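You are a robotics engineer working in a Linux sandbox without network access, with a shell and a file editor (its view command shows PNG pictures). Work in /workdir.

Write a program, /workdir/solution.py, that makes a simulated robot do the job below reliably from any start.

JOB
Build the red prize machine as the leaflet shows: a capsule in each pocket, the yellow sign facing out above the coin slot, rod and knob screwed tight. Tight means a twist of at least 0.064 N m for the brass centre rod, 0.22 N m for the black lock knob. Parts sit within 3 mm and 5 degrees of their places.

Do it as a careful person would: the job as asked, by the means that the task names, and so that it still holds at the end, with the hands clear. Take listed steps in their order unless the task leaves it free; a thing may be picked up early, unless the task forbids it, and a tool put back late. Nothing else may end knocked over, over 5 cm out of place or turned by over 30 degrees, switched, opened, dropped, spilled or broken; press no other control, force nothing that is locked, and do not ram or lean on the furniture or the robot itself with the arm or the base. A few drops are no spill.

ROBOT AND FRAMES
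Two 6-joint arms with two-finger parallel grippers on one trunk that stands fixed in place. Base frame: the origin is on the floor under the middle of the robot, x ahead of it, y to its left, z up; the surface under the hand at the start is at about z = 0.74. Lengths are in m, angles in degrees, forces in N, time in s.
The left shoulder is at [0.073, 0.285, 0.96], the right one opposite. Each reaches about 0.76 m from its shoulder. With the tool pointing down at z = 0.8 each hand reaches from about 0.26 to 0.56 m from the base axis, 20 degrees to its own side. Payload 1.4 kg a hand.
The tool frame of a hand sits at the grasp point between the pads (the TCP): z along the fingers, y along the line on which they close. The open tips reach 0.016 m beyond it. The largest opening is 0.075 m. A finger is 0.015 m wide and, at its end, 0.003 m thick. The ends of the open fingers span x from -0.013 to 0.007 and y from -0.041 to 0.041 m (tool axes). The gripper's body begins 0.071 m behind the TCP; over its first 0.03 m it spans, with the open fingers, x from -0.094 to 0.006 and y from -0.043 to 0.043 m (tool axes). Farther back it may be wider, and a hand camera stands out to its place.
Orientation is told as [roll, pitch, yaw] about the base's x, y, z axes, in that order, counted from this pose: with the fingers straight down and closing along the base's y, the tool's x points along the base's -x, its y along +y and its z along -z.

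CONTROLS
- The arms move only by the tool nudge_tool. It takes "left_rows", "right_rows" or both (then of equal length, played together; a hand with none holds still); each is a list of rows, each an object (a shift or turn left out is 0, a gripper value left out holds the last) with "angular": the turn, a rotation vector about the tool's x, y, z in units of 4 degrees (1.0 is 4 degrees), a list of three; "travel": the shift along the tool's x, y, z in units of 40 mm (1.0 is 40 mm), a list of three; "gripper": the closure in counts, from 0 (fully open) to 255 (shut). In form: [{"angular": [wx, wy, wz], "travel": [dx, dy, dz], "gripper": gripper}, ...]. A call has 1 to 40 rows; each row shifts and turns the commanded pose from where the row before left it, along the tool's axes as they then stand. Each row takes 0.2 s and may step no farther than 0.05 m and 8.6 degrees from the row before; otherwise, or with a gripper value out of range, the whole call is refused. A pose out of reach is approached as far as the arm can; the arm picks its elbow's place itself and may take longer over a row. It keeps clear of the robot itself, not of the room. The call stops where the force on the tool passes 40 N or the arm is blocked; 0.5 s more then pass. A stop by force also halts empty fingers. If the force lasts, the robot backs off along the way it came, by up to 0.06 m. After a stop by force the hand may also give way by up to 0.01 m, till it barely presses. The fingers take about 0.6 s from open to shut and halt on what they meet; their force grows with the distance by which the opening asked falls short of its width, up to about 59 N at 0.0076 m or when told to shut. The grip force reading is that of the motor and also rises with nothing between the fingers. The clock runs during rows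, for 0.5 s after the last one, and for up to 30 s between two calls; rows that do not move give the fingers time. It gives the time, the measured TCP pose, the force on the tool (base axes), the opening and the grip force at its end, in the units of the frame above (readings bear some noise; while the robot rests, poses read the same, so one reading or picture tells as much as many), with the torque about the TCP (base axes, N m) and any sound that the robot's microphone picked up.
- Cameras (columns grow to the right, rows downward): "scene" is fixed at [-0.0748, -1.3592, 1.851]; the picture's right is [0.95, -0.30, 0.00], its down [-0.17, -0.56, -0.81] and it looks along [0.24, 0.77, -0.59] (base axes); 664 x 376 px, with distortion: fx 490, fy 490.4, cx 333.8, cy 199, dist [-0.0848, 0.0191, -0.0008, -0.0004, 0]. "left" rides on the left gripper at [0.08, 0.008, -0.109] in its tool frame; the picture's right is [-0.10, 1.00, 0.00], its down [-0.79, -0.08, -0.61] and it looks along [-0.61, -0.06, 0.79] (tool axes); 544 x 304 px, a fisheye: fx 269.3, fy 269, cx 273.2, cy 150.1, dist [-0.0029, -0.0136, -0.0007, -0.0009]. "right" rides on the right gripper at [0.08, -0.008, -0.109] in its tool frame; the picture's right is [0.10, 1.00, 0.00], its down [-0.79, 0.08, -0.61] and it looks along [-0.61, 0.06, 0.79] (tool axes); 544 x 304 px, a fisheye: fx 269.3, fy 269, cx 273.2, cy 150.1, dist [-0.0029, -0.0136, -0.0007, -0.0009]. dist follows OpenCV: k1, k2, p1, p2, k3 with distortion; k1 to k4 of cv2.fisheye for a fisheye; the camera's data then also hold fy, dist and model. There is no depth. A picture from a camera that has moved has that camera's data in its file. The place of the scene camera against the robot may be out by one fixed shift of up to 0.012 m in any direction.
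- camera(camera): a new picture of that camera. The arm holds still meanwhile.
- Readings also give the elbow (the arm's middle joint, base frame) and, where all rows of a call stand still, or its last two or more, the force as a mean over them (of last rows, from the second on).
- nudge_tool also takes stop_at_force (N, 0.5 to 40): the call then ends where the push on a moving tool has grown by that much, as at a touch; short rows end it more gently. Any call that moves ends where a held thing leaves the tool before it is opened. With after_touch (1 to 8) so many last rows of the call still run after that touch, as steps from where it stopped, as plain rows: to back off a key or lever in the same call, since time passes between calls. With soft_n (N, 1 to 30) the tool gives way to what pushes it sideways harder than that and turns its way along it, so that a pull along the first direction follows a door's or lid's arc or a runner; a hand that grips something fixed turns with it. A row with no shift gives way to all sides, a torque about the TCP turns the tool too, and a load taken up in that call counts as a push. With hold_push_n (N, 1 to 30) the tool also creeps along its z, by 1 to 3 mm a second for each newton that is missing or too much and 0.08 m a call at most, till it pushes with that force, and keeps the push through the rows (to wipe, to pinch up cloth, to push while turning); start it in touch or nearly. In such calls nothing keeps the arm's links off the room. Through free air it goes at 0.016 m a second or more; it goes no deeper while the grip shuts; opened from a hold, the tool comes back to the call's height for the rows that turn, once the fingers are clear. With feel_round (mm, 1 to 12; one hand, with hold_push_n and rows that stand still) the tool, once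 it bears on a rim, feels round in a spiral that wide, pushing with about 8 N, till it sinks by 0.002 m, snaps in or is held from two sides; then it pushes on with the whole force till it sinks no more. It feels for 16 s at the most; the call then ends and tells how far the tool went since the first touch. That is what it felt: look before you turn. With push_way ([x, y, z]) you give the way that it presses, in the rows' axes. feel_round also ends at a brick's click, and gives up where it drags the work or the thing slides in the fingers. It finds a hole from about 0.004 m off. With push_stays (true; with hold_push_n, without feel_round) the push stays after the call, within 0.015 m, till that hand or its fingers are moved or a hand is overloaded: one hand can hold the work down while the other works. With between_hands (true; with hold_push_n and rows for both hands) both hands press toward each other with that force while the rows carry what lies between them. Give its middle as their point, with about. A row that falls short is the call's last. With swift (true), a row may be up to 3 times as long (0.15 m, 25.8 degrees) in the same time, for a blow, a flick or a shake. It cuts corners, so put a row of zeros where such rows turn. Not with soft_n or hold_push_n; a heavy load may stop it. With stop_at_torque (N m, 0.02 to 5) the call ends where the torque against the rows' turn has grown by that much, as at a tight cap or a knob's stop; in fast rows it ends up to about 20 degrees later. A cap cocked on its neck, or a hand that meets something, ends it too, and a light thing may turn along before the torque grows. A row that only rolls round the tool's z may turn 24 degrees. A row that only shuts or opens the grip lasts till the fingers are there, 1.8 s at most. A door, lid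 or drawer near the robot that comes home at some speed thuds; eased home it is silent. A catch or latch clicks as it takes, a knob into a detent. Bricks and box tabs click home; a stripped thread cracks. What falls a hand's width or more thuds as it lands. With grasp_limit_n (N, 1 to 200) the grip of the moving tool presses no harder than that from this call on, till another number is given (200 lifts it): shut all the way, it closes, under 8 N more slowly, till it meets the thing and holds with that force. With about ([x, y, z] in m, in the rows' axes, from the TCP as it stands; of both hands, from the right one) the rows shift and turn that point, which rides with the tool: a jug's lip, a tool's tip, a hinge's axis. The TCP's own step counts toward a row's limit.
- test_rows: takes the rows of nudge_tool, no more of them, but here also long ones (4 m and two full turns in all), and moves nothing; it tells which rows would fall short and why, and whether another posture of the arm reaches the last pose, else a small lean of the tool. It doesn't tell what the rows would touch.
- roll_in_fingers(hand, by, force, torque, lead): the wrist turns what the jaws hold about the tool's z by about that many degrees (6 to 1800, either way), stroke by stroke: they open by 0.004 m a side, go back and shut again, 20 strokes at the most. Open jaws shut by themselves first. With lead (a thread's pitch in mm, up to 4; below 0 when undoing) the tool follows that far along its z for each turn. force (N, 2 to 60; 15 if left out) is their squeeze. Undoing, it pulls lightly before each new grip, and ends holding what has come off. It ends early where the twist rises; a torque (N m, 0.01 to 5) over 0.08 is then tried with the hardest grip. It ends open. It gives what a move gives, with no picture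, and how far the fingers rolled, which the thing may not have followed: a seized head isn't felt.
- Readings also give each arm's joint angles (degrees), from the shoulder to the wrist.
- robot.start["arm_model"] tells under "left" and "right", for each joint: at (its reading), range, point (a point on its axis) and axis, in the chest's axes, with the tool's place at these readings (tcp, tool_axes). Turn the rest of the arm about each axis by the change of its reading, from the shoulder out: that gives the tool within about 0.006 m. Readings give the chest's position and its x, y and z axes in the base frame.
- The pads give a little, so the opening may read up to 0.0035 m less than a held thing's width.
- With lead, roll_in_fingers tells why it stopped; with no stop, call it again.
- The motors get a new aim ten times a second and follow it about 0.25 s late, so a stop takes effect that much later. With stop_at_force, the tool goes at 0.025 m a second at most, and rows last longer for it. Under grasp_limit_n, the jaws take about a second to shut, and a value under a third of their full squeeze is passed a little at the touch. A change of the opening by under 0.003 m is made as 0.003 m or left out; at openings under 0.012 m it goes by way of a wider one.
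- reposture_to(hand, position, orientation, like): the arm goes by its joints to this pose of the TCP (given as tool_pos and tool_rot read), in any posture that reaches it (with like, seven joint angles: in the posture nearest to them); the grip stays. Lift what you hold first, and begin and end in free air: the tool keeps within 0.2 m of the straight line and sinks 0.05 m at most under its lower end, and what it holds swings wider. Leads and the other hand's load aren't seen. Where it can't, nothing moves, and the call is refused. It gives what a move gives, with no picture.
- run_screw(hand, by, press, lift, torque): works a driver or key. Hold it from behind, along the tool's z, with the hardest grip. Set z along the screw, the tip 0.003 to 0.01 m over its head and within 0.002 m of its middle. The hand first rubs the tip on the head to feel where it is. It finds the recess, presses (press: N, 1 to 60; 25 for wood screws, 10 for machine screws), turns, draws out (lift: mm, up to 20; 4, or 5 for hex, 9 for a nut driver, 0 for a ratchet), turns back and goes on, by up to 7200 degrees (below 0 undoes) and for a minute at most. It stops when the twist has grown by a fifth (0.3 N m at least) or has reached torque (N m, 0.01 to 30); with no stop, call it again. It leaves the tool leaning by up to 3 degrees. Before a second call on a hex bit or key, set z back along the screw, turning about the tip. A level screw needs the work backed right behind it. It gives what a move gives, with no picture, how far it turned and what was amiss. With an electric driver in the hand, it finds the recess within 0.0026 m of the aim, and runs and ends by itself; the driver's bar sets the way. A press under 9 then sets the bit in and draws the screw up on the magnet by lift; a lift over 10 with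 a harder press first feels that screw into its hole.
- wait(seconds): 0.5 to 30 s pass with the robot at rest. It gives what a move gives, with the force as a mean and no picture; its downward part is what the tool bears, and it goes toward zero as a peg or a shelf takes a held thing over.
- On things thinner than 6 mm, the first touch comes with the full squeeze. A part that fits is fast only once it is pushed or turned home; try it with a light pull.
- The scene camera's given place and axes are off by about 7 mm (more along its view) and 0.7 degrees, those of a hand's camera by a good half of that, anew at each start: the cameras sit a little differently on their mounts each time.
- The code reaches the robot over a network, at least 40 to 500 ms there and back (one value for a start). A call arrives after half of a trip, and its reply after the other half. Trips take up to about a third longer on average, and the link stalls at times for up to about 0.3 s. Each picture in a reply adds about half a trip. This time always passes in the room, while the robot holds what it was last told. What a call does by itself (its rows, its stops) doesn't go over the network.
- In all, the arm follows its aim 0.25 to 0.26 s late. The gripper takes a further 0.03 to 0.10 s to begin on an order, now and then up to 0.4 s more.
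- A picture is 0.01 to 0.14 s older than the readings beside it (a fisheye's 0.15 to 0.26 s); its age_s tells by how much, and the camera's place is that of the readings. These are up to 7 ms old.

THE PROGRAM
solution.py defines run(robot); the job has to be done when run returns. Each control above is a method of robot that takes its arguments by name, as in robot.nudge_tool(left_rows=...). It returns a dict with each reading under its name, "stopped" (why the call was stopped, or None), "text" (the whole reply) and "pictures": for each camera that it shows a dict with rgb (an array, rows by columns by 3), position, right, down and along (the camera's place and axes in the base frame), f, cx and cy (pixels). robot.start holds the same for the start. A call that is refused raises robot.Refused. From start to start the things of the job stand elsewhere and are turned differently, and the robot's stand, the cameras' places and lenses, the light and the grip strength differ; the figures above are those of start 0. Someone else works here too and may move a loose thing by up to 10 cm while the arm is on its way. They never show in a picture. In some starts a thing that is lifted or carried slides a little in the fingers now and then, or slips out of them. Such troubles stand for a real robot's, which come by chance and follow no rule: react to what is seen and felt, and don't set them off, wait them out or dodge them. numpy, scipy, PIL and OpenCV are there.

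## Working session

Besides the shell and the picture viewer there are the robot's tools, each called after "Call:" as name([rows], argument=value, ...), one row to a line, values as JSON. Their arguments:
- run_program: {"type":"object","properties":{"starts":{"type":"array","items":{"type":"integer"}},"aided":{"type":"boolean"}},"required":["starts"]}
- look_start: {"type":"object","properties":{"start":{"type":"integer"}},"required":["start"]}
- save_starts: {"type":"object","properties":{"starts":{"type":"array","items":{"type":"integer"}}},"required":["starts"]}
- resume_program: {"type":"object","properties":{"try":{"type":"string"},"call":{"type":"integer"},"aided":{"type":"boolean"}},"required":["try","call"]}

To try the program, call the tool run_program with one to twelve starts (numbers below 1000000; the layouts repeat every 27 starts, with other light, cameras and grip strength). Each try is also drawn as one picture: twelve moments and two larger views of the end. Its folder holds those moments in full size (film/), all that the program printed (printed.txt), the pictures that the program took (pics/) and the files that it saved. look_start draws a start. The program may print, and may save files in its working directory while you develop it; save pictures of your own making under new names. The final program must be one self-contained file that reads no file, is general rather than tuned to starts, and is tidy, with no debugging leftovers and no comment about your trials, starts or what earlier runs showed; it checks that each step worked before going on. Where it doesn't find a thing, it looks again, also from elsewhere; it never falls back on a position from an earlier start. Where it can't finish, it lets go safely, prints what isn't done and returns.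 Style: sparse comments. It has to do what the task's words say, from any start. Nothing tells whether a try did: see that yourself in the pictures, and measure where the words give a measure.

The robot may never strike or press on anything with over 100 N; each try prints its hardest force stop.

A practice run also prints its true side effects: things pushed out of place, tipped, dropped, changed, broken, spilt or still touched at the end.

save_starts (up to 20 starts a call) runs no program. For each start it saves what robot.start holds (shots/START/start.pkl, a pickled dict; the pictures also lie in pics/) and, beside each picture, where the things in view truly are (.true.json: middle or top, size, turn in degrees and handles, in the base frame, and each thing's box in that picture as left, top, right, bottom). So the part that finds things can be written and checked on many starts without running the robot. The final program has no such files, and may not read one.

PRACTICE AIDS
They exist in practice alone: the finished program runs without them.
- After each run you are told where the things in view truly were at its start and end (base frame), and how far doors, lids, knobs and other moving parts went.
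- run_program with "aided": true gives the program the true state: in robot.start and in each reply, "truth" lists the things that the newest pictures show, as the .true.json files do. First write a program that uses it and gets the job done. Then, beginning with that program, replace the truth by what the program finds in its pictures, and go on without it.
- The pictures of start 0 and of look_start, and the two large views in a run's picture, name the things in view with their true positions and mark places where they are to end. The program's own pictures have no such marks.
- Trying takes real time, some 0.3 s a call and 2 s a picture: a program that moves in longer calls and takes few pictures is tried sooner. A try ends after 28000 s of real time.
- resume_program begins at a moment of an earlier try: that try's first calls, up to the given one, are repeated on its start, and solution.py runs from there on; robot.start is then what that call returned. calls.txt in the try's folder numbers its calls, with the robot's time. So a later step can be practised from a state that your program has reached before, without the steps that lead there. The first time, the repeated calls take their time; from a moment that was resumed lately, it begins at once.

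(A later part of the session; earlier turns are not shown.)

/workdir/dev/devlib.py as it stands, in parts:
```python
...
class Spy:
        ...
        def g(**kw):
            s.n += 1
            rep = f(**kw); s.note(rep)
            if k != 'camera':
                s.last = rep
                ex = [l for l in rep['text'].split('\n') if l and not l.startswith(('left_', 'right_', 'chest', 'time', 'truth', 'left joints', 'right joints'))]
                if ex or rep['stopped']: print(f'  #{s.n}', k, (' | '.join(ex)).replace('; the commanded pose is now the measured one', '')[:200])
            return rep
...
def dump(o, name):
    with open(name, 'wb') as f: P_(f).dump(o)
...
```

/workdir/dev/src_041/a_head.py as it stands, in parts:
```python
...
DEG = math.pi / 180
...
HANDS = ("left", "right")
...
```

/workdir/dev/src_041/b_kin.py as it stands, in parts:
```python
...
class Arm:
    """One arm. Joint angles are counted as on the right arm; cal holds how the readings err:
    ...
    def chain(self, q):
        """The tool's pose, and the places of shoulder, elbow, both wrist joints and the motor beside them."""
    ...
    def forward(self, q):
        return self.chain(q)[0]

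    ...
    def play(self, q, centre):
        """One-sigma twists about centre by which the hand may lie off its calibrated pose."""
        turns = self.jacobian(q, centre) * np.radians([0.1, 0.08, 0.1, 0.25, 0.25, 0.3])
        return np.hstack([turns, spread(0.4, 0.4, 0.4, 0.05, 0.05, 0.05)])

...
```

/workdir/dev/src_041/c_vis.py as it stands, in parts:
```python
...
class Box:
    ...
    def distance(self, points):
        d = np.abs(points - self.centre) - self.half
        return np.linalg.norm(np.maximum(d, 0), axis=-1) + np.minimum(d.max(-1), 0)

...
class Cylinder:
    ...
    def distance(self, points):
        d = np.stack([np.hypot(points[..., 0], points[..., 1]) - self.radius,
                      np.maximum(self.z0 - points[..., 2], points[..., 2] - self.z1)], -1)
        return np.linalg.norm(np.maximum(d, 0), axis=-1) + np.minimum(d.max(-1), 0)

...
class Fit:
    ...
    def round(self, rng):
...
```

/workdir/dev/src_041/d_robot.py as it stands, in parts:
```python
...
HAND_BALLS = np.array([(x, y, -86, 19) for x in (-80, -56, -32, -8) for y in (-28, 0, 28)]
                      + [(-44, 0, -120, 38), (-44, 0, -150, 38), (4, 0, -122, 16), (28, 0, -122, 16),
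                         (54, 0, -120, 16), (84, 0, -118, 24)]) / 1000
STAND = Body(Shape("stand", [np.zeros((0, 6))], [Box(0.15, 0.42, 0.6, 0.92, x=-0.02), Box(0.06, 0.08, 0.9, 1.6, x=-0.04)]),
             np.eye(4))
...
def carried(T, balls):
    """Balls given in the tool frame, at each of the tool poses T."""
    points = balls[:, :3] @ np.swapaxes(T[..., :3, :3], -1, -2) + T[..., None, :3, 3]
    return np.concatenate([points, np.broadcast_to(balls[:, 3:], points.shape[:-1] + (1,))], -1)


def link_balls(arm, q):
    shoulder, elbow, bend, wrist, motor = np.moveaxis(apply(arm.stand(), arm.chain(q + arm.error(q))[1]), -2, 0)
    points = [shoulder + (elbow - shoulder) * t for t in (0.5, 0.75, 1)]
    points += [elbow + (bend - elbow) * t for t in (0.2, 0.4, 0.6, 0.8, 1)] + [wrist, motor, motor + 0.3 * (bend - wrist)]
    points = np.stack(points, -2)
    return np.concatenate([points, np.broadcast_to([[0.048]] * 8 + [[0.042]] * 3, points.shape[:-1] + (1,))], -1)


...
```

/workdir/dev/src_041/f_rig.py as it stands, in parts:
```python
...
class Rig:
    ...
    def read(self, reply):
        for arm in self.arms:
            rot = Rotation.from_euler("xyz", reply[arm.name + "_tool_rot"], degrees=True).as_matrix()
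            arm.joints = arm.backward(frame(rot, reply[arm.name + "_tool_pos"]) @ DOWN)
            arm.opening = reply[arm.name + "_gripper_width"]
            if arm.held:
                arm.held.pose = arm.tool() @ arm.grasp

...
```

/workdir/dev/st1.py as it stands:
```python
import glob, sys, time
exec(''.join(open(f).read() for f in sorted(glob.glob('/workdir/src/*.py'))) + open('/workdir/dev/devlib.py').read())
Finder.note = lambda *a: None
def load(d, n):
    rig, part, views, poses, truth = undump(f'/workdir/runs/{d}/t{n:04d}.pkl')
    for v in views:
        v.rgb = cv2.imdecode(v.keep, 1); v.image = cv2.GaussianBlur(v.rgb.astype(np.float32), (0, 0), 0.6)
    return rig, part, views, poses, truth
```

```bash
cd /workdir; show(){ awk -v a=$2 -v b=$3 '{ if (match($0,/#[0-9]+/)) { n=substr($0,RSTART+1,RLENGTH-1)+0; if (n>=a && n<=b) print } }' runs/$1/log.txt | grep -v " low \| spot \| slip \| holder " | cut -c1-130; }; show 041_start203 186 284; echo; show 041_start208 192 570
```

```text
#186 DROP capsule tilt 35
#188 trouble the capsule slipped out of the fingers
#195 stray 1 [0.34@90 0.33@90] capsule 0.13/13 0.61/77 0.49/61 err -10.7 -15.5 -1.9 tilt 96
#201 stray 1 [0.34@90 0.29@180] capsule 0.31/31 0.37/40 0.61/60 err -4.2 -8.7 -3.0 tilt 96
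#203 confirm capsule 0.64/66 err 0.6 -3.4 -3.0 tilt 96
#203 fetch capsule left tilt 120
  #204 nudge_tool left hand out of reach, approached as far as the arm can: row 12 (row 12: the arm would meet the robot's body; s
  #206 nudge_tool left hand out of reach, approached as far as the arm can: row 11 (row 11: the arm would meet the robot's body; s
  #208 nudge_tool left hand out of reach, approached as far as the arm can: row 6 (row 6: the arm would meet the robot's body; sho
  #210 nudge_tool left hand out of reach, approached as far as the arm can: row 7 (row 7: the arm would meet the robot's body; sho
#211 trouble no way for the left arm
#217 stray 1 [0.44@90 0.43@90 0.42@0 0.41@180 0.40@90] capsule 0.51/64 0.55/72 0.51/64 err -10.1 -11.5 -2.0 tilt 96
#223 stray 1 [] err -13.8 -8.6 -1.9 tilt 96
#230 stray 2 [0.56@90 0.34@180 0.34@90 0.33@90 0.30@90] capsule 0.67/72 0.74/92 0.75/77 0.60/65 err -1.0 -3.3 -1.7 tilt 96
#236 stray 1 [0.30@180] capsule 0.33/28 0.40/38 0.44/41 err -6.3 -8.3 -5.4 tilt 96
#238 confirm capsule 0.36/32 err -6.1 -10.9 -5.4 tilt 96
#238 fetch capsule left tilt 140
#241 confirm capsule 0.32/23 err -6.2 -10.3 -5.4 tilt 96
#241 trouble the capsule is not under the hand
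#247 stray 1 [0.42@180 0.41@0 0.38@90 0.37@90 0.33@90] capsule 0.68/66 0.37/35 0.53/50 err -6.7 -9.7 -4.6 tilt 96
#253 stray 1 [0.31@90] capsule 0.39/41 0.39/48 0.46/48 err -4.9 -9.4 -2.6 tilt 96
#255 confirm capsule 0.43/44 err -5.3 -10.6 -2.6 tilt 96
#255 fetch capsule left tilt 110
#258 confirm capsule 0.33/41 err -5.2 -10.0 -2.6 tilt 96
#258 trouble the capsule is not under the hand
#264 stray 1 [] err -14.4 -5.7 -1.9 tilt 96
#268 stray 1 [0.36@90 0.35@180 0.35@90] capsule 0.58/75 0.13/16 0.53/67 0.45/56 err -5.9 -6.7 -0.9 tilt 96
#274 stray 1 [0.33@90 0.31@90 0.31@90] capsule 0.42/53 0.49/48 0.41/46 err -4.5 -6.4 -3.1 tilt 96
#276 confirm capsule 0.76/75 err -0.1 -2.4 -3.1 tilt 96
#276 fetch capsule left tilt 130
  #277 nudge_tool left hand out of reach, approached as far as the arm can: row 21 (row 21: the arm would meet the robot's body; s
  #279 nudge_tool left hand out of reach, approached as far as the arm can: row 18 (row 18: the arm would meet the robot's body; s
  #281 nudge_tool left hand out of reach, approached as far as the arm can: row 20 (row 20: the arm would meet the robot's body; s
  #282 nudge_tool left hand out of reach, approached as far as the arm can: row 26 (row 26: the arm would meet the robot's body; s
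  #283 nudge_tool left hand out of reach, approached as far as the arm can: row 1 (row 1: the arm would meet the robot's body; sho
#284 trouble no way for the left arm
#284 FAIL capsule: no way for the left arm

#192 DROP capsule tilt 42
#194 trouble the capsule slipped out of the fingers
#200 stray 3 [0.50@90 0.50@90 0.35@180 0.32@90] capsule 0.59/63 0.59/76 0.59/78 err 1.7 3.3 -1.9 tilt 96
#206 stray 1 [0.49@90 0.49@90] capsule 0.61/66 0.56/73 0.58/63 err 0.6 2.0 -1.0 tilt 96
#208 confirm capsule 0.63/60 err 0.6 1.7 -1.0 tilt 96
#208 fetch capsule left tilt 70
#212 confirm capsule 0.61/64 err 0.5 1.6 -1.0 tilt 96
  #217 nudge_tool left hand out of reach, approached as far as the arm can: row 36 (row 36: the arm would meet the robot's body; s
  #220 nudge_tool left hand out of reach, approached as far as the arm can: row 38 (row 38: the arm would meet the robot's body; s
  #223 nudge_tool left hand out of reach, approached as far as the arm can: row 34 (row 34: the arm would meet the robot's body; s
  #226 nudge_tool left hand out of reach, approached as far as the arm can: row 37 (row 37: the arm would meet the robot's body; s
#228 trouble no way for the left arm
#245 stray 3 [0.48@90 0.48@90 0.33@90] capsule 0.51/63 0.55/68 0.66/78 err 1.0 1.8 -1.4 tilt 96
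#251 stray 1 [0.50@90 0.49@90] capsule 0.60/76 0.60/70 0.56/57 err -0.4 3.1 -1.1 tilt 96
#253 confirm capsule 0.73/75 err 0.5 4.6 -1.1 tilt 96
#253 fetch capsule left tilt 70
#256 confirm capsule 0.66/67 err 0.7 3.7 -1.1 tilt 96
  #261 nudge_tool left hand out of reach, approached as far as the arm can: row 34 (row 34: the arm would meet the robot's body; s
  #264 nudge_tool left hand out of reach, approached as far as the arm can: row 32 (row 32: the arm would meet the robot's body; s
  #267 nudge_tool left hand out of reach, approached as far as the arm can: row 31 (row 31: the arm would meet the robot's body; s
  #270 nudge_tool left hand out of reach, approached as far as the arm can: row 35 (row 35: the arm would meet the robot's body; s
#272 trouble no way for the left arm
#290 stray 4 [0.49@90 0.39@90] capsule 0.56/75 0.59/74 0.57/72 err 1.7 1.7 -0.9 tilt 96
#296 stray 1 [0.57@90 0.57@90 0.57@90] capsule 0.61/76 0.59/73 0.78/76 err 0.1 2.7 -0.9 tilt 96
#298 confirm capsule 0.63/81 err 0.9 2.7 -0.9 tilt 96
#298 fetch capsule left tilt 70
#301 confirm capsule 0.66/68 err 0.9 2.7 -0.9 tilt 96
  #308 nudge_tool left hand out of reach, approached as far as the arm can: row 30 (row 30: the arm would meet the robot's body; s
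  #311 nudge_tool left hand out of reach, approached as far as the arm can: row 33 (row 33: the arm would meet the robot's body; s
  #314 nudge_tool left hand out of reach, approached as far as the arm can: row 33 (row 33: the arm would meet the robot's body; s
  #317 nudge_tool left hand out of reach, approached as far as the arm can: row 30 (row 30: the arm would meet the robot's body; s
#319 trouble no way for the left arm
#335 stray 2 [0.48@90 0.47@90] capsule 0.61/80 0.54/67 0.55/68 err 2.0 1.5 -1.9 tilt 96
#341 stray 1 [0.53@90 0.53@90] capsule 0.74/76 0.58/79 0.55/67 err 1.4 3.4 -1.1 tilt 96
#343 confirm capsule 0.60/76 err 2.3 2.9 -1.1 tilt 96
#343 trouble no hold on the capsule brings it to its place
#343 FAIL capsule: no hold on the capsule brings it to its place
#350 confirm capsule 0.61/75 err -0.6 3.8 -0.6 tilt 0
#350 fetch capsule left tilt 20
#353 confirm capsule 0.62/71 err 2.5 3.6 -0.6 tilt 0
#358 DROP capsule tilt 46
#360 trouble the capsule slipped out of the fingers
#366 stray 6 [0.46@90 0.46@90 0.40@180 0.37@0] capsule 0.64/66 0.52/55 0.53/57 err 4.5 3.9 -1.6 tilt 96
#372 stray 1 [0.52@90 0.51@90 0.51@90] capsule 0.61/62 0.65/68 0.58/73 err 2.7 3.5 -1.7 tilt 96
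#374 confirm capsule 0.79/80 err 3.5 3.4 -1.7 tilt 96
#374 fetch capsule left tilt 100
#377 confirm capsule 0.73/73 err 4.1 3.0 -1.7 tilt 96
#396 stray 4 [0.57@90 0.56@90 0.56@90 0.37@0] capsule 0.83/83 0.50/53 0.64/63 err 4.8 5.3 -1.1 tilt 96
#402 stray 1 [0.58@90 0.38@90] capsule 0.64/80 0.66/68 0.71/70 err 4.5 4.0 -1.8 tilt 96
#404 confirm capsule 0.72/72 err 4.7 3.9 -1.8 tilt 96
#404 fetch capsule left tilt 70
#408 confirm capsule 0.69/72 err 3.6 4.1 -1.8 tilt 96
  #413 nudge_tool left hand out of reach, approached as far as the arm can: row 33 (row 33: the arm would meet the robot's body; s
  #416 nudge_tool left hand out of reach, approached as far as the arm can: row 29 (row 29: the arm would meet the robot's body; s
  #419 nudge_tool left hand out of reach, approached as far as the arm can: row 33 (row 33: the arm would meet the robot's body; s
  #422 nudge_tool left hand out of reach, approached as far as the arm can: row 35 (row 35: the arm would meet the robot's body; s
#424 trouble no way for the left arm
#441 stray 5 [0.58@90 0.58@90 0.37@0 0.34@90] capsule 0.77/78 0.74/74 0.55/69 err 5.0 4.2 -1.2 tilt 96
#447 stray 1 [0.54@90 0.35@90] capsule 0.59/75 0.57/70 0.74/75 err 2.6 4.0 -1.9 tilt 96
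#449 confirm capsule 0.76/78 err 2.5 3.6 -1.9 tilt 96
#449 fetch capsule left tilt 60
#452 confirm capsule 0.68/80 err 2.3 4.2 -1.9 tilt 96
#460 trouble the fingers missed the capsule
#466 stray 6 [0.51@90 0.51@90 0.51@90 0.37@0 0.36@180] capsule 0.58/62 0.52/54 0.74/76 err 4.2 5.5 -1.4 tilt 96
#472 stray 1 [0.52@90 0.51@90 0.51@90] capsule 0.66/66 0.53/67 0.60/75 err 2.0 3.8 -1.9 tilt 96
#474 confirm capsule 0.63/75 err 1.8 2.8 -1.9 tilt 96
#474 fetch capsule left tilt 110
#479 confirm capsule 0.74/71 err 3.2 3.3 -1.9 tilt 96
#499 stray 4 [0.52@90 0.52@90 0.50@90 0.33@0] capsule 0.61/63 0.64/67 0.62/77 err 3.5 4.3 -1.0 tilt 96
#505 stray 1 [0.54@90 0.54@90] capsule 0.59/62 0.75/75 0.58/70 err 3.7 4.5 -1.6 tilt 96
#507 confirm capsule 0.74/77 err 3.1 4.3 -1.6 tilt 96
#507 fetch capsule left tilt 70
#510 confirm capsule 0.69/72 err 2.6 4.1 -1.6 tilt 96
  #516 nudge_tool left hand out of reach, approached as far as the arm can: row 30 (row 30: the arm would meet the robot's body; s
  #519 nudge_tool left hand out of reach, approached as far as the arm can: row 32 (row 32: the arm would meet the robot's body; s
  #522 nudge_tool left hand out of reach, approached as far as the arm can: row 34 (row 34: the arm would meet the robot's body; s
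  #525 nudge_tool left hand out of reach, approached as far as the arm can: row 30 (row 30: the arm would meet the robot's body; s
#527 trouble no way for the left arm
#543 stray 4 [0.50@90 0.43@90 0.37@180 0.35@0 0.33@90] capsule 0.56/58 0.59/63 0.70/71 err 2.4 5.3 -1.9 tilt 96
#549 stray 1 [0.52@90 0.52@90] capsule 0.64/87 0.60/62 0.59/61 err 3.4 5.2 -3.1 tilt 96
#551 confirm capsule 0.74/75 err 3.2 4.2 -3.1 tilt 96
#551 fetch capsule left tilt 70
#554 confirm capsule 0.68/71 err 2.7 4.2 -3.1 tilt 96
#563 hover capsule 0.59/49 0.78/47 -2.4 -1.2 42.4 1.3 1.5 0.1 err -0.9 0.8 -0.0 tilt 6
#569 FAIL capsule: too long
```

```bash
cd /workdir; cat src/b_kin.py src/d_robot.py; grep -h "robot's body" runs/041_start208/log.txt | head -2; for r in 036 037 040 041; do echo $r $(grep -l "robot's body" runs/${r}_*/log.txt 2>/dev/null| wc -l) $(cat runs/${r}_*/log.txt 2>/dev/null | grep -c "robot's body"); done
```

```text
# ---------------------------------------------------------------- kinematics

UPPER_ARM, FOREARM, FOREARM_RISE, WRIST = 0.264, 0.245, 0.06, 0.074
STRAIGHT = math.atan2(FOREARM_RISE, FOREARM)
SHOULDER = np.array([0.02, 0.96])
TCP_FROM_WRIST = np.array([0.044, 0.0, 0.1663])
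JOINT_RANGE = np.radians([[-148, 173], [-88, 118], [2, 175], [-88, 88], [2, 178], [-118, 118]])
STIFFNESS = np.array([80.0, 80.0, 80.0, 10.0, 10.0, 10.0])
STICKING = np.radians([0.2, 0.5, -0.6, 0.35, 0.3, 0.3])
CAL_MEAN = np.r_[np.zeros(6), np.radians([0.4, 0.5, 0.2]), np.zeros(11)]
CAL_SIGMA = np.r_[np.radians([1.0, 0.8, 1.2, 3, 3, 4, 0.5, 0.4, 0.3]), [0.003] * 3, [0.3 * DEG] * 3,
                  0.01, 0.007, 0.004, [0.4 * DEG] * 2]


def about(axis, angles):
    i, j = (axis + 1) % 3, (axis + 2) % 3
    rot = np.zeros(np.shape(angles) + (3, 3))
    rot[..., axis, axis] = 1
    rot[..., i, i] = rot[..., j, j] = np.cos(angles)
    rot[..., j, i] = np.sin(angles)
    rot[..., i, j] = -np.sin(angles)
    return rot


class Arm:
    """One arm. Joint angles are counted as on the right arm; cal holds how the readings err:
    six joint offsets, three sags, the camera's shift and turn, the arm's shift and lean."""

    def __init__(self, name):
        self.name = name
        self.side = 1 if name == "left" else -1
        self.foot = np.array([0.06, 0.3 * self.side, 0.0])
        self.range = JOINT_RANGE.copy()
        if self.side > 0:
            self.range[0] = -self.range[0, ::-1]
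        self.cal = CAL_MEAN.copy()
        self.mounts = []
        self.joints = self.aim = self.command = self.mount = self.window = None
        self.held = self.grasp = self.source = None
        self.opening = 0.075
        self.adrift = False

    def chain(self, q):
        """The tool's pose, and the places of shoulder, elbow, both wrist joints and the motor beside them."""
        swing = about(2, q[..., 0])
        out, pitch = swing[..., 0], q[..., 1] + q[..., 2]
        shoulder = self.foot + out * SHOULDER[0] + UP * SHOULDER[1]
        elbow = shoulder + (swing @ about(1, q[..., 1]))[..., 2] * UPPER_ARM
        bend = elbow + swing @ about(1, pitch - math.pi / 2) @ [FOREARM, 0, FOREARM_RISE]
        rot = swing @ about(1, pitch + q[..., 3] - math.pi)
        wrist = bend - rot[..., 2] * WRIST
        T = np.zeros(q.shape[:-1] + (4, 4))
        T[..., :3, :3] = rot @ about(0, math.pi / 2 - q[..., 4]) @ about(2, -q[..., 5]) @ DOWN[:3, :3]
        T[..., :3, 3] = wrist + T[..., :3, :3] @ TCP_FROM_WRIST
        T[..., 3, 3] = 1
        return T, np.stack([shoulder, elbow, bend, wrist, wrist + rot[..., 0] * 0.07], -2)

    def forward(self, q):
        return self.chain(q)[0]

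    def backward(self, T):
        """Joint angles for poses; NaN where the arm is too short."""
        wrist = T[..., :3, 3] - T[..., :3, :3] @ TCP_FROM_WRIST - self.foot
        swing = np.arctan2(wrist[..., 1], wrist[..., 0])
        rot = about(2, -swing) @ T[..., :3, :3] @ DOWN[:3, :3]
        sway = np.arcsin(np.clip(rot[..., 1, 2], -1, 1))
        pitch = np.arctan2(rot[..., 0, 2], rot[..., 2, 2])
        roll = np.arctan2(-rot[..., 1, 0], rot[..., 1, 1])
        r = np.hypot(wrist[..., 0], wrist[..., 1]) + WRIST * np.sin(pitch) - SHOULDER[0]
        z = wrist[..., 2] + WRIST * np.cos(pitch) - SHOULDER[1]
        fore, span = math.hypot(FOREARM, FOREARM_RISE), np.hypot(r, z)
        stretch = (span ** 2 - UPPER_ARM ** 2 - fore ** 2) / (2 * UPPER_ARM * fore)
        fold = np.where(stretch < 1.02, np.arccos(np.clip(stretch, -1, 1)), np.nan)
        lift = np.arctan2(r, z) - np.arctan2(fore * np.sin(fold), UPPER_ARM + fore * np.cos(fold))
        elbow = fold + STRAIGHT
        bend = wrap(pitch + math.pi - lift - elbow)
        return np.stack([swing, lift, elbow, bend, math.pi / 2 + sway, roll], -1)

    def error(self, q, cal=None):
        cal = self.cal if cal is None else cal
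        pitch = q[..., 1] + q[..., 2] + q[..., 3] - math.pi
        error = np.zeros(q.shape) + cal[:6]
        error[..., 1] += cal[6] * np.sin(q[..., 1])
        error[..., 3] -= cal[7] * np.sin(pitch)
        error[..., 4] += cal[8] * np.cos(q[..., 4])
        return error

    def stand(self, cal=None):
        cal = self.cal if cal is None else cal
        return nudged(np.eye(4), np.r_[cal[15:], 0], self.foot + UP * SHOULDER[1])

    def tool(self, q=None, cal=None):
        """Where the tool truly is at these readings."""
        q = self.joints if q is None else q
        return self.stand(cal) @ self.forward(q + self.error(q, cal))

    def solve(self, T):
        """The readings at which the tool truly is at T."""
        q = self.backward(inverse(self.stand()) @ T)
        return q - self.error(q - self.cal[:6])

    def margin(self, q):
        """Degrees to the nearest joint stop, 1.5 mm of spare reach counting as one; negative out of reach."""
        spare = 129 * (1 - np.cos(np.maximum(q[..., 2] - STRAIGHT, 0))) - 1.5
        stops = np.minimum(q - self.range[:, 0], self.range[:, 1] - q).min(-1) / DEG
        return np.nan_to_num(np.minimum(stops, spare / 1.5), nan=-90.0)

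    def lens(self, cal=None):
        """The camera's pose in the tool frame."""
        cal = self.cal if cal is None else cal
        return self.mount @ frame(rotation(cal[12:15]), cal[9:12])

    def note_mount(self, mount):
        self.mounts.append(twist_between(self.mount, mount) if self.mounts else np.zeros(6))
        step = self.mounts[-1] / len(self.mounts)
        self.mount = mount if self.mount is None else nudged(self.mount, step)

    def jacobian(self, q, centre):
        """The tool's twist about centre for a radian of each joint (columns)."""
        T = self.tool(q + 1e-5 * np.eye(7, 6))
        rates = (T[:6] @ inverse(T[6]) - np.eye(4)) / 1e-5
        return np.vstack([(rates @ np.r_[centre, 1])[:, :3].T, rates[:, 2, 1], rates[:, 0, 2], rates[:, 1, 0]])

    def play(self, q, centre):
        """One-sigma twists about centre by which the hand may lie off its calibrated pose."""
        turns = self.jacobian(q, centre) * np.radians([0.1, 0.08, 0.1, 0.25, 0.25, 0.3])
        return np.hstack([turns, spread(0.4, 0.4, 0.4, 0.05, 0.05, 0.05)])

    def strain(self, q, centre, force, torque=(0, 0, 0)):
        """How far beyond q the joints must aim for the tool to exert this at centre."""
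        return self.jacobian(q, centre).T @ np.r_[force, torque] / STIFFNESS

    def burden(self, q):
        """How far beyond q the joints must aim to bear the held part."""
        if not self.held:
            return np.zeros(6)
        return self.strain(q, apply(self.tool(q) @ self.grasp, self.held.shape.middle), UP * self.held.shape.weight)


# ---------------------------------------------------------------- the robot's bulk

FINGER = np.array([[16, 8, 3], [9, 11, 5], [2, 14, 7], [-6, 20, 9], [-14, 27, 11], [-22, 34, 14], [-31, 42, 17],
                   [-42, 56, 22], [-52, 80, 26], [-58, 94, 29], [-71, 94, 29]]) / 1000
HAND_BALLS = np.array([(x, y, -86, 19) for x in (-80, -56, -32, -8) for y in (-28, 0, 28)]
                      + [(-44, 0, -120, 38), (-44, 0, -150, 38), (4, 0, -122, 16), (28, 0, -122, 16),
                         (54, 0, -120, 16), (84, 0, -118, 24)]) / 1000
STAND = Body(Shape("stand", [np.zeros((0, 6))], [Box(0.15, 0.42, 0.6, 0.92, x=-0.02), Box(0.06, 0.08, 0.9, 1.6, x=-0.04)]),
             np.eye(4))


def finger_pieces(opening):
    """Convex pieces of both fingers and of the slide that bears them, in the tool frame."""
    pieces = []
    for side in (-1, 1):
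        rings = [[(x, side * (opening / 2 + y), z) for x in (0.006, -reach) for y in (0, thick)]
                 for z, reach, thick in FINGER]
        pieces += [np.array(a + b) for a, b in zip(rings, rings[1:])]
    for y in np.linspace(-0.066, 0.044, 6):
        pieces.append(np.array(list(itertools.product((0.008, -0.094), (y, y + 0.022), (-0.06, -0.1)))))
    return pieces


def finger_points(opening):
    return np.array([(x, side * (opening / 2 + y), z, 0) for side in (-1, 1) for z, reach, thick in FINGER
                     for x in np.linspace(0.006, -reach, 2 + int(reach / 0.011)) for y in (0, thick)])


def carried(T, balls):
    """Balls given in the tool frame, at each of the tool poses T."""
    points = balls[:, :3] @ np.swapaxes(T[..., :3, :3], -1, -2) + T[..., None, :3, 3]
    return np.concatenate([points, np.broadcast_to(balls[:, 3:], points.shape[:-1] + (1,))], -1)


def link_balls(arm, q):
    shoulder, elbow, bend, wrist, motor = np.moveaxis(apply(arm.stand(), arm.chain(q + arm.error(q))[1]), -2, 0)
    points = [shoulder + (elbow - shoulder) * t for t in (0.5, 0.75, 1)]
    points += [elbow + (bend - elbow) * t for t in (0.2, 0.4, 0.6, 0.8, 1)] + [wrist, motor, motor + 0.3 * (bend - wrist)]
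    points = np.stack(points, -2)
    return np.concatenate([points, np.broadcast_to([[0.048]] * 8 + [[0.042]] * 3, points.shape[:-1] + (1,))], -1)


def rough_balls(arm, q, opening):
    """A coarse hull of the whole arm, for keeping the arms apart."""
    fingers = [(x, side * (opening / 2 + y), z, r) for side in (-1, 1) for x, y, z, r in
               ((-0.003, 0.002, 0.005, 0.012), (-0.012, 0.006, -0.02, 0.02), (-0.02, 0.012, -0.05, 0.028),
                (-0.065, 0.012, -0.06, 0.028))]
    return np.concatenate([carried(arm.tool(q), np.vstack([fingers, HAND_BALLS])), link_balls(arm, q)], -2)
  #217 nudge_tool left hand out of reach, approached as far as the arm can: row 36 (row 36: the arm would meet the robot's body; short by 0.007 m and 3.0 degrees)
  #220 nudge_tool left hand out of reach, approached as far as the arm can: row 38 (row 38: the arm would meet the robot's body; short by 0.011 m and 1.0 degrees)
036 0 0
037 0 0
040 3 7
041 6 195
```

```bash
cd /workdir; cat > dev/k2.py <<'E'
exec(open('/workdir/dev/st1.py').read())
import re
rows=[]; good=[]
for d in sorted(glob.glob('/workdir/runs/04[01]_*'))+sorted(glob.glob('/workdir/runs/03[67]_*')):
    try: L=pickle.load(open(d+'/play.pkl','rb')); txt=open(d+'/log.txt').read()
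    except Exception as e: continue
    bad={int(m) for m in re.findall(r"#(\d+) nudge_tool[^\n]*robot's body",txt)}
    for e in L:
        (rows if e[0] in bad else good).append((d[-3:],e[0],e[1],e[2],e[4],e[7]))
pickle.dump((rows,good),open('/tmp/body.pkl','wb'))
arms={n:Arm(n) for n in HANDS}
last=None
for d,n,name,aim,q,op in rows:
    if last is not None and np.abs(q-last).max()<0.12: continue
    last=q; a=arms[name]
    T,P=a.chain(q)
    print(d,n,name[0],np.degrees(q).round().astype(int),'miss',np.degrees(np.abs(aim-q).max()).round(),'tcp',T[:3,3],'elb',P[1],'bend',P[2],'wr',P[3])
E
python3 dev/k2.py | head -50
```

```text
206 737 r [-42  43 121  66  79  59] miss 4.0 tcp [ 0.21 -0.34  0.8 ] elb [ 0.21 -0.43  1.15] bend [ 0.3  -0.52  0.94] wr [ 0.26 -0.48  0.89]
207 770 l [-38  -9 142  49  83 -56] miss 91.0 tcp [0.18 0.18 0.86] elb [0.04 0.31 1.22] bend [0.22 0.18 1.1 ] wr [0.22 0.18 1.02]
223 1818 r [ 55  16 129  47 102 -89] miss 3.0 tcp [ 0.26 -0.15  0.82] elb [ 0.11 -0.22  1.21] bend [ 0.22 -0.07  1.05] wr [ 0.22 -0.08  0.97]
223 1820 r [  50    9  143   33  111 -106] miss 2.0 tcp [ 0.28 -0.19  0.82] elb [ 0.1  -0.25  1.22] bend [ 0.21 -0.12  1.03] wr [ 0.2  -0.13  0.96]
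223 1822 r [ 67  36 101  63 111 -58] miss 19.0 tcp [ 0.26 -0.07  0.84] elb [ 0.13 -0.14  1.17] bend [0.21 0.06 1.04] wr [0.2  0.03 0.97]
223 1868 r [ 60  26 118  52 107 -74] miss 4.0 tcp [ 0.26 -0.12  0.82] elb [ 0.13 -0.18  1.2 ] bend [ 0.22 -0.01  1.03] wr [ 0.21 -0.03  0.96]
223 1870 r [ 61  27 116  58 107 -90] miss 1.0 tcp [ 0.27 -0.12  0.83] elb [ 0.13 -0.18  1.19] bend [ 0.22 -0.01  1.03] wr [ 0.21 -0.03  0.96]
203 204 l [-25  22 137  31 119 -56] miss 9.0 tcp [0.2  0.11 0.8 ] elb [0.17 0.25 1.21] bend [0.3  0.19 1.  ] wr [0.29 0.2  0.93]
203 208 l [-29  25 125  54 111 -40] miss 27.0 tcp [0.18 0.13 0.83] elb [0.17 0.24 1.2 ] bend [0.33 0.15 1.02] wr [0.3  0.16 0.95]
203 210 l [-33  28 122  50 120 -52] miss 23.0 tcp [0.19 0.08 0.83] elb [0.18 0.22 1.19] bend [0.33 0.12 1.01] wr [0.31 0.14 0.94]
203 277 l [-22  29 133  39 124 -47] miss 5.0 tcp [0.19 0.12 0.81] elb [0.2  0.25 1.19] bend [0.32 0.19 0.98] wr [0.3  0.2  0.91]
203 279 l [-25  27 131  41 123 -32] miss 20.0 tcp [0.18 0.12 0.81] elb [0.19 0.24 1.2 ] bend [0.32 0.18 0.99] wr [0.3  0.19 0.92]
203 281 l [-21  30 133  39 124 -50] miss 2.0 tcp [0.19 0.12 0.81] elb [0.2  0.25 1.19] bend [0.32 0.2  0.97] wr [0.3  0.21 0.91]
203 282 l [-35  24 127  42 117   7] miss 34.0 tcp [0.19 0.12 0.81] elb [0.16 0.23 1.2 ] bend [0.3  0.13 1.02] wr [0.29 0.14 0.94]
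204 443 r [ 48  36 128  66 125 -89] miss 4.0 tcp [ 0.26 -0.27  0.84] elb [ 0.18 -0.17  1.17] bend [ 0.26 -0.08  0.95] wr [ 0.22 -0.12  0.91]
204 711 r [  63    9  134   29  102 -113] miss 17.0 tcp [ 0.26 -0.06  0.84] elb [ 0.09 -0.25  1.22] bend [ 0.18 -0.07  1.06] wr [ 0.18 -0.06  0.99]
204 736 l [-59  42  93  31  77 -57] miss 2.0 tcp [ 0.29 -0.08  0.78] elb [0.16 0.13 1.16] bend [ 0.27 -0.05  1.03] wr [ 0.28 -0.07  0.96]
208 217 l [-72  18 122  -6  30 -50] miss 3.0 tcp [ 0.31 -0.06  0.91] elb [0.09 0.2  1.21] bend [0.15 0.01 1.06] wr [ 0.17 -0.04  1.01]
208 416 l [-72  18 121  -4  31 -43] miss 3.0 tcp [ 0.31 -0.06  0.91] elb [0.09 0.2  1.21] bend [0.16 0.01 1.07] wr [ 0.17 -0.04  1.01]
208 665 l [ -73   46   72   78   30 -113] miss 2.0 tcp [ 0.3  -0.06  0.89] elb [0.12 0.1  1.14] bend [ 0.19 -0.13  1.08] wr [ 0.19 -0.11  1.01]
208 935 r [-14  10 138  53 111  56] miss 6.0 tcp [ 0.19 -0.36  0.83] elb [ 0.12 -0.32  1.22] bend [ 0.3  -0.36  1.05] wr [ 0.28 -0.35  0.98]
216 313 l [-50  21 123  53  97  33] miss 4.0 tcp [0.19 0.15 0.82] elb [0.13 0.21 1.21] bend [0.26 0.07 1.04] wr [0.24 0.08 0.97]
220 318 l [-73   7 136 -17  29 -41] miss 2.0 tcp [ 0.29 -0.02  0.92] elb [0.08 0.25 1.22] bend [0.13 0.06 1.06] wr [0.15 0.01 1.02]
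220 413 l [-61   1 149 -34  67 -17] miss 2.0 tcp [ 0.29 -0.02  0.9 ] elb [0.07 0.28 1.22] bend [0.16 0.13 1.04] wr [0.19 0.07 1.01]
223 545 r [ 56  39 119  60 115 -92] miss 4.0 tcp [ 0.27 -0.19  0.8 ] elb [ 0.16 -0.15  1.17] bend [ 0.25 -0.02  0.96] wr [ 0.22 -0.06  0.9 ]
```

```bash
cd /workdir; cat > dev/k3.py <<'E'
exec(open('/workdir/dev/st1.py').read())
rows,good=pickle.load(open('/tmp/body.pkl','rb'))
arms={n:Arm(n) for n in HANDS}
def balls(a,q): return np.concatenate([carried(a.forward(q),HAND_BALLS),link_balls(a,q)[...,6:,:]],-2)
last=None
for d,n,name,aim,q,op in rows:
    if last is not None and np.abs(q-last).max()<0.12 or np.abs(aim-q).max()>7*DEG: continue
    last=q; b=balls(arms[name],q); i=np.argmin(b[:,0]-b[:,3])
    print(d,n,name[0],i,(b[i]*1000).round().astype(int),'front %.0f'%(1e3*(b[i,0]-b[i,3])),'stand %.0f'%(1e3*(STAND.distance(b[:,:3])-b[:,3]).min()))
B=np.vstack([balls(arms[nm],np.array([g[4] for g in good if g[2]==nm])).reshape(-1,4) for nm in HANDS])
ys=np.arange(-0.45,0.46,0.06); print('     ',' '.join('%4d'%(y*100) for y in ys))
for z in np.arange(1.14,0.78,-0.04):
    print('%.2f '%z,' '.join('%4d'%(1e3*np.min(np.r_[(B[:,0]-B[:,3])[(abs(B[:,1]-y)<.03)&(abs(B[:,2]-z)<.02)],0.999])) for y in ys))
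E
python3 dev/k3.py
```

```text
206 737 r 0 [ 189 -456  834   19] front 170 stand 50
223 1818 r 18 [ 202 -100 1080   48] front 154 stand 24
223 1820 r 18 [ 185 -148 1070   48] front 137 stand 28
223 1868 r 18 [ 206  -48 1065   48] front 158 stand 30
223 1870 r 2 [174 -77 892  19] front 155 stand 25
203 277 l 17 [188 135 951  24] front 164 stand 41
203 288 l 17 [179 208 924  24] front 155 stand 25
204 443 r 2 [ 180 -192  872   19] front 161 stand 31
204 736 l 17 [176 -75 868  24] front 152 stand 22
208 217 l 18 [ 142   49 1092   48] front 94 stand 17
208 416 l 18 [ 143   46 1094   48] front 95 stand 17
208 665 l 18 [ 179  -88 1092   48] front 131 stand 20
208 935 r 17 [ 201 -250  925   24] front 177 stand 47
216 313 l 9 [190 124 912  19] front 171 stand 41
220 318 l 18 [ 122  101 1092   48] front 74 stand 3
220 413 l 18 [ 140  156 1078   48] front 92 stand 20
223 545 r 2 [ 180 -126  852   19] front 161 stand 31
       -45  -39  -33  -27  -21  -15   -9   -3    2    9   14   20   26   33   38   44
1.14   110  111    9   11   35   -5   53   53   56   25  -37   43  -10  -36  125   23
1.10     6   62   -2   35    4   -6   47   55   59   60  -40  -37   27   11  105   99
1.06    83  117   85   36   45   16   66   55   44   44  -26  -16   68  116   53   61
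1.02   -66   80  141  140   66   44   57   44   70   77   36   52  124  142   23   67
0.98   191  155  184  147  136   63   69   92   94   40   38  107  138  134  205  152
0.94   127  156  145  145  157  128  117  140  118  113  146  144  138  196  208  196
0.90    98  148  163  147  155  149  143  145  145  149  154  154  152  173  167  191
0.86   159  185  175  210  208  147  151  162  147  171  166  165  188  199  171  180
0.82   183  214  229  251  247  256  201  201  165  188  173  208  177  240  287  182
```

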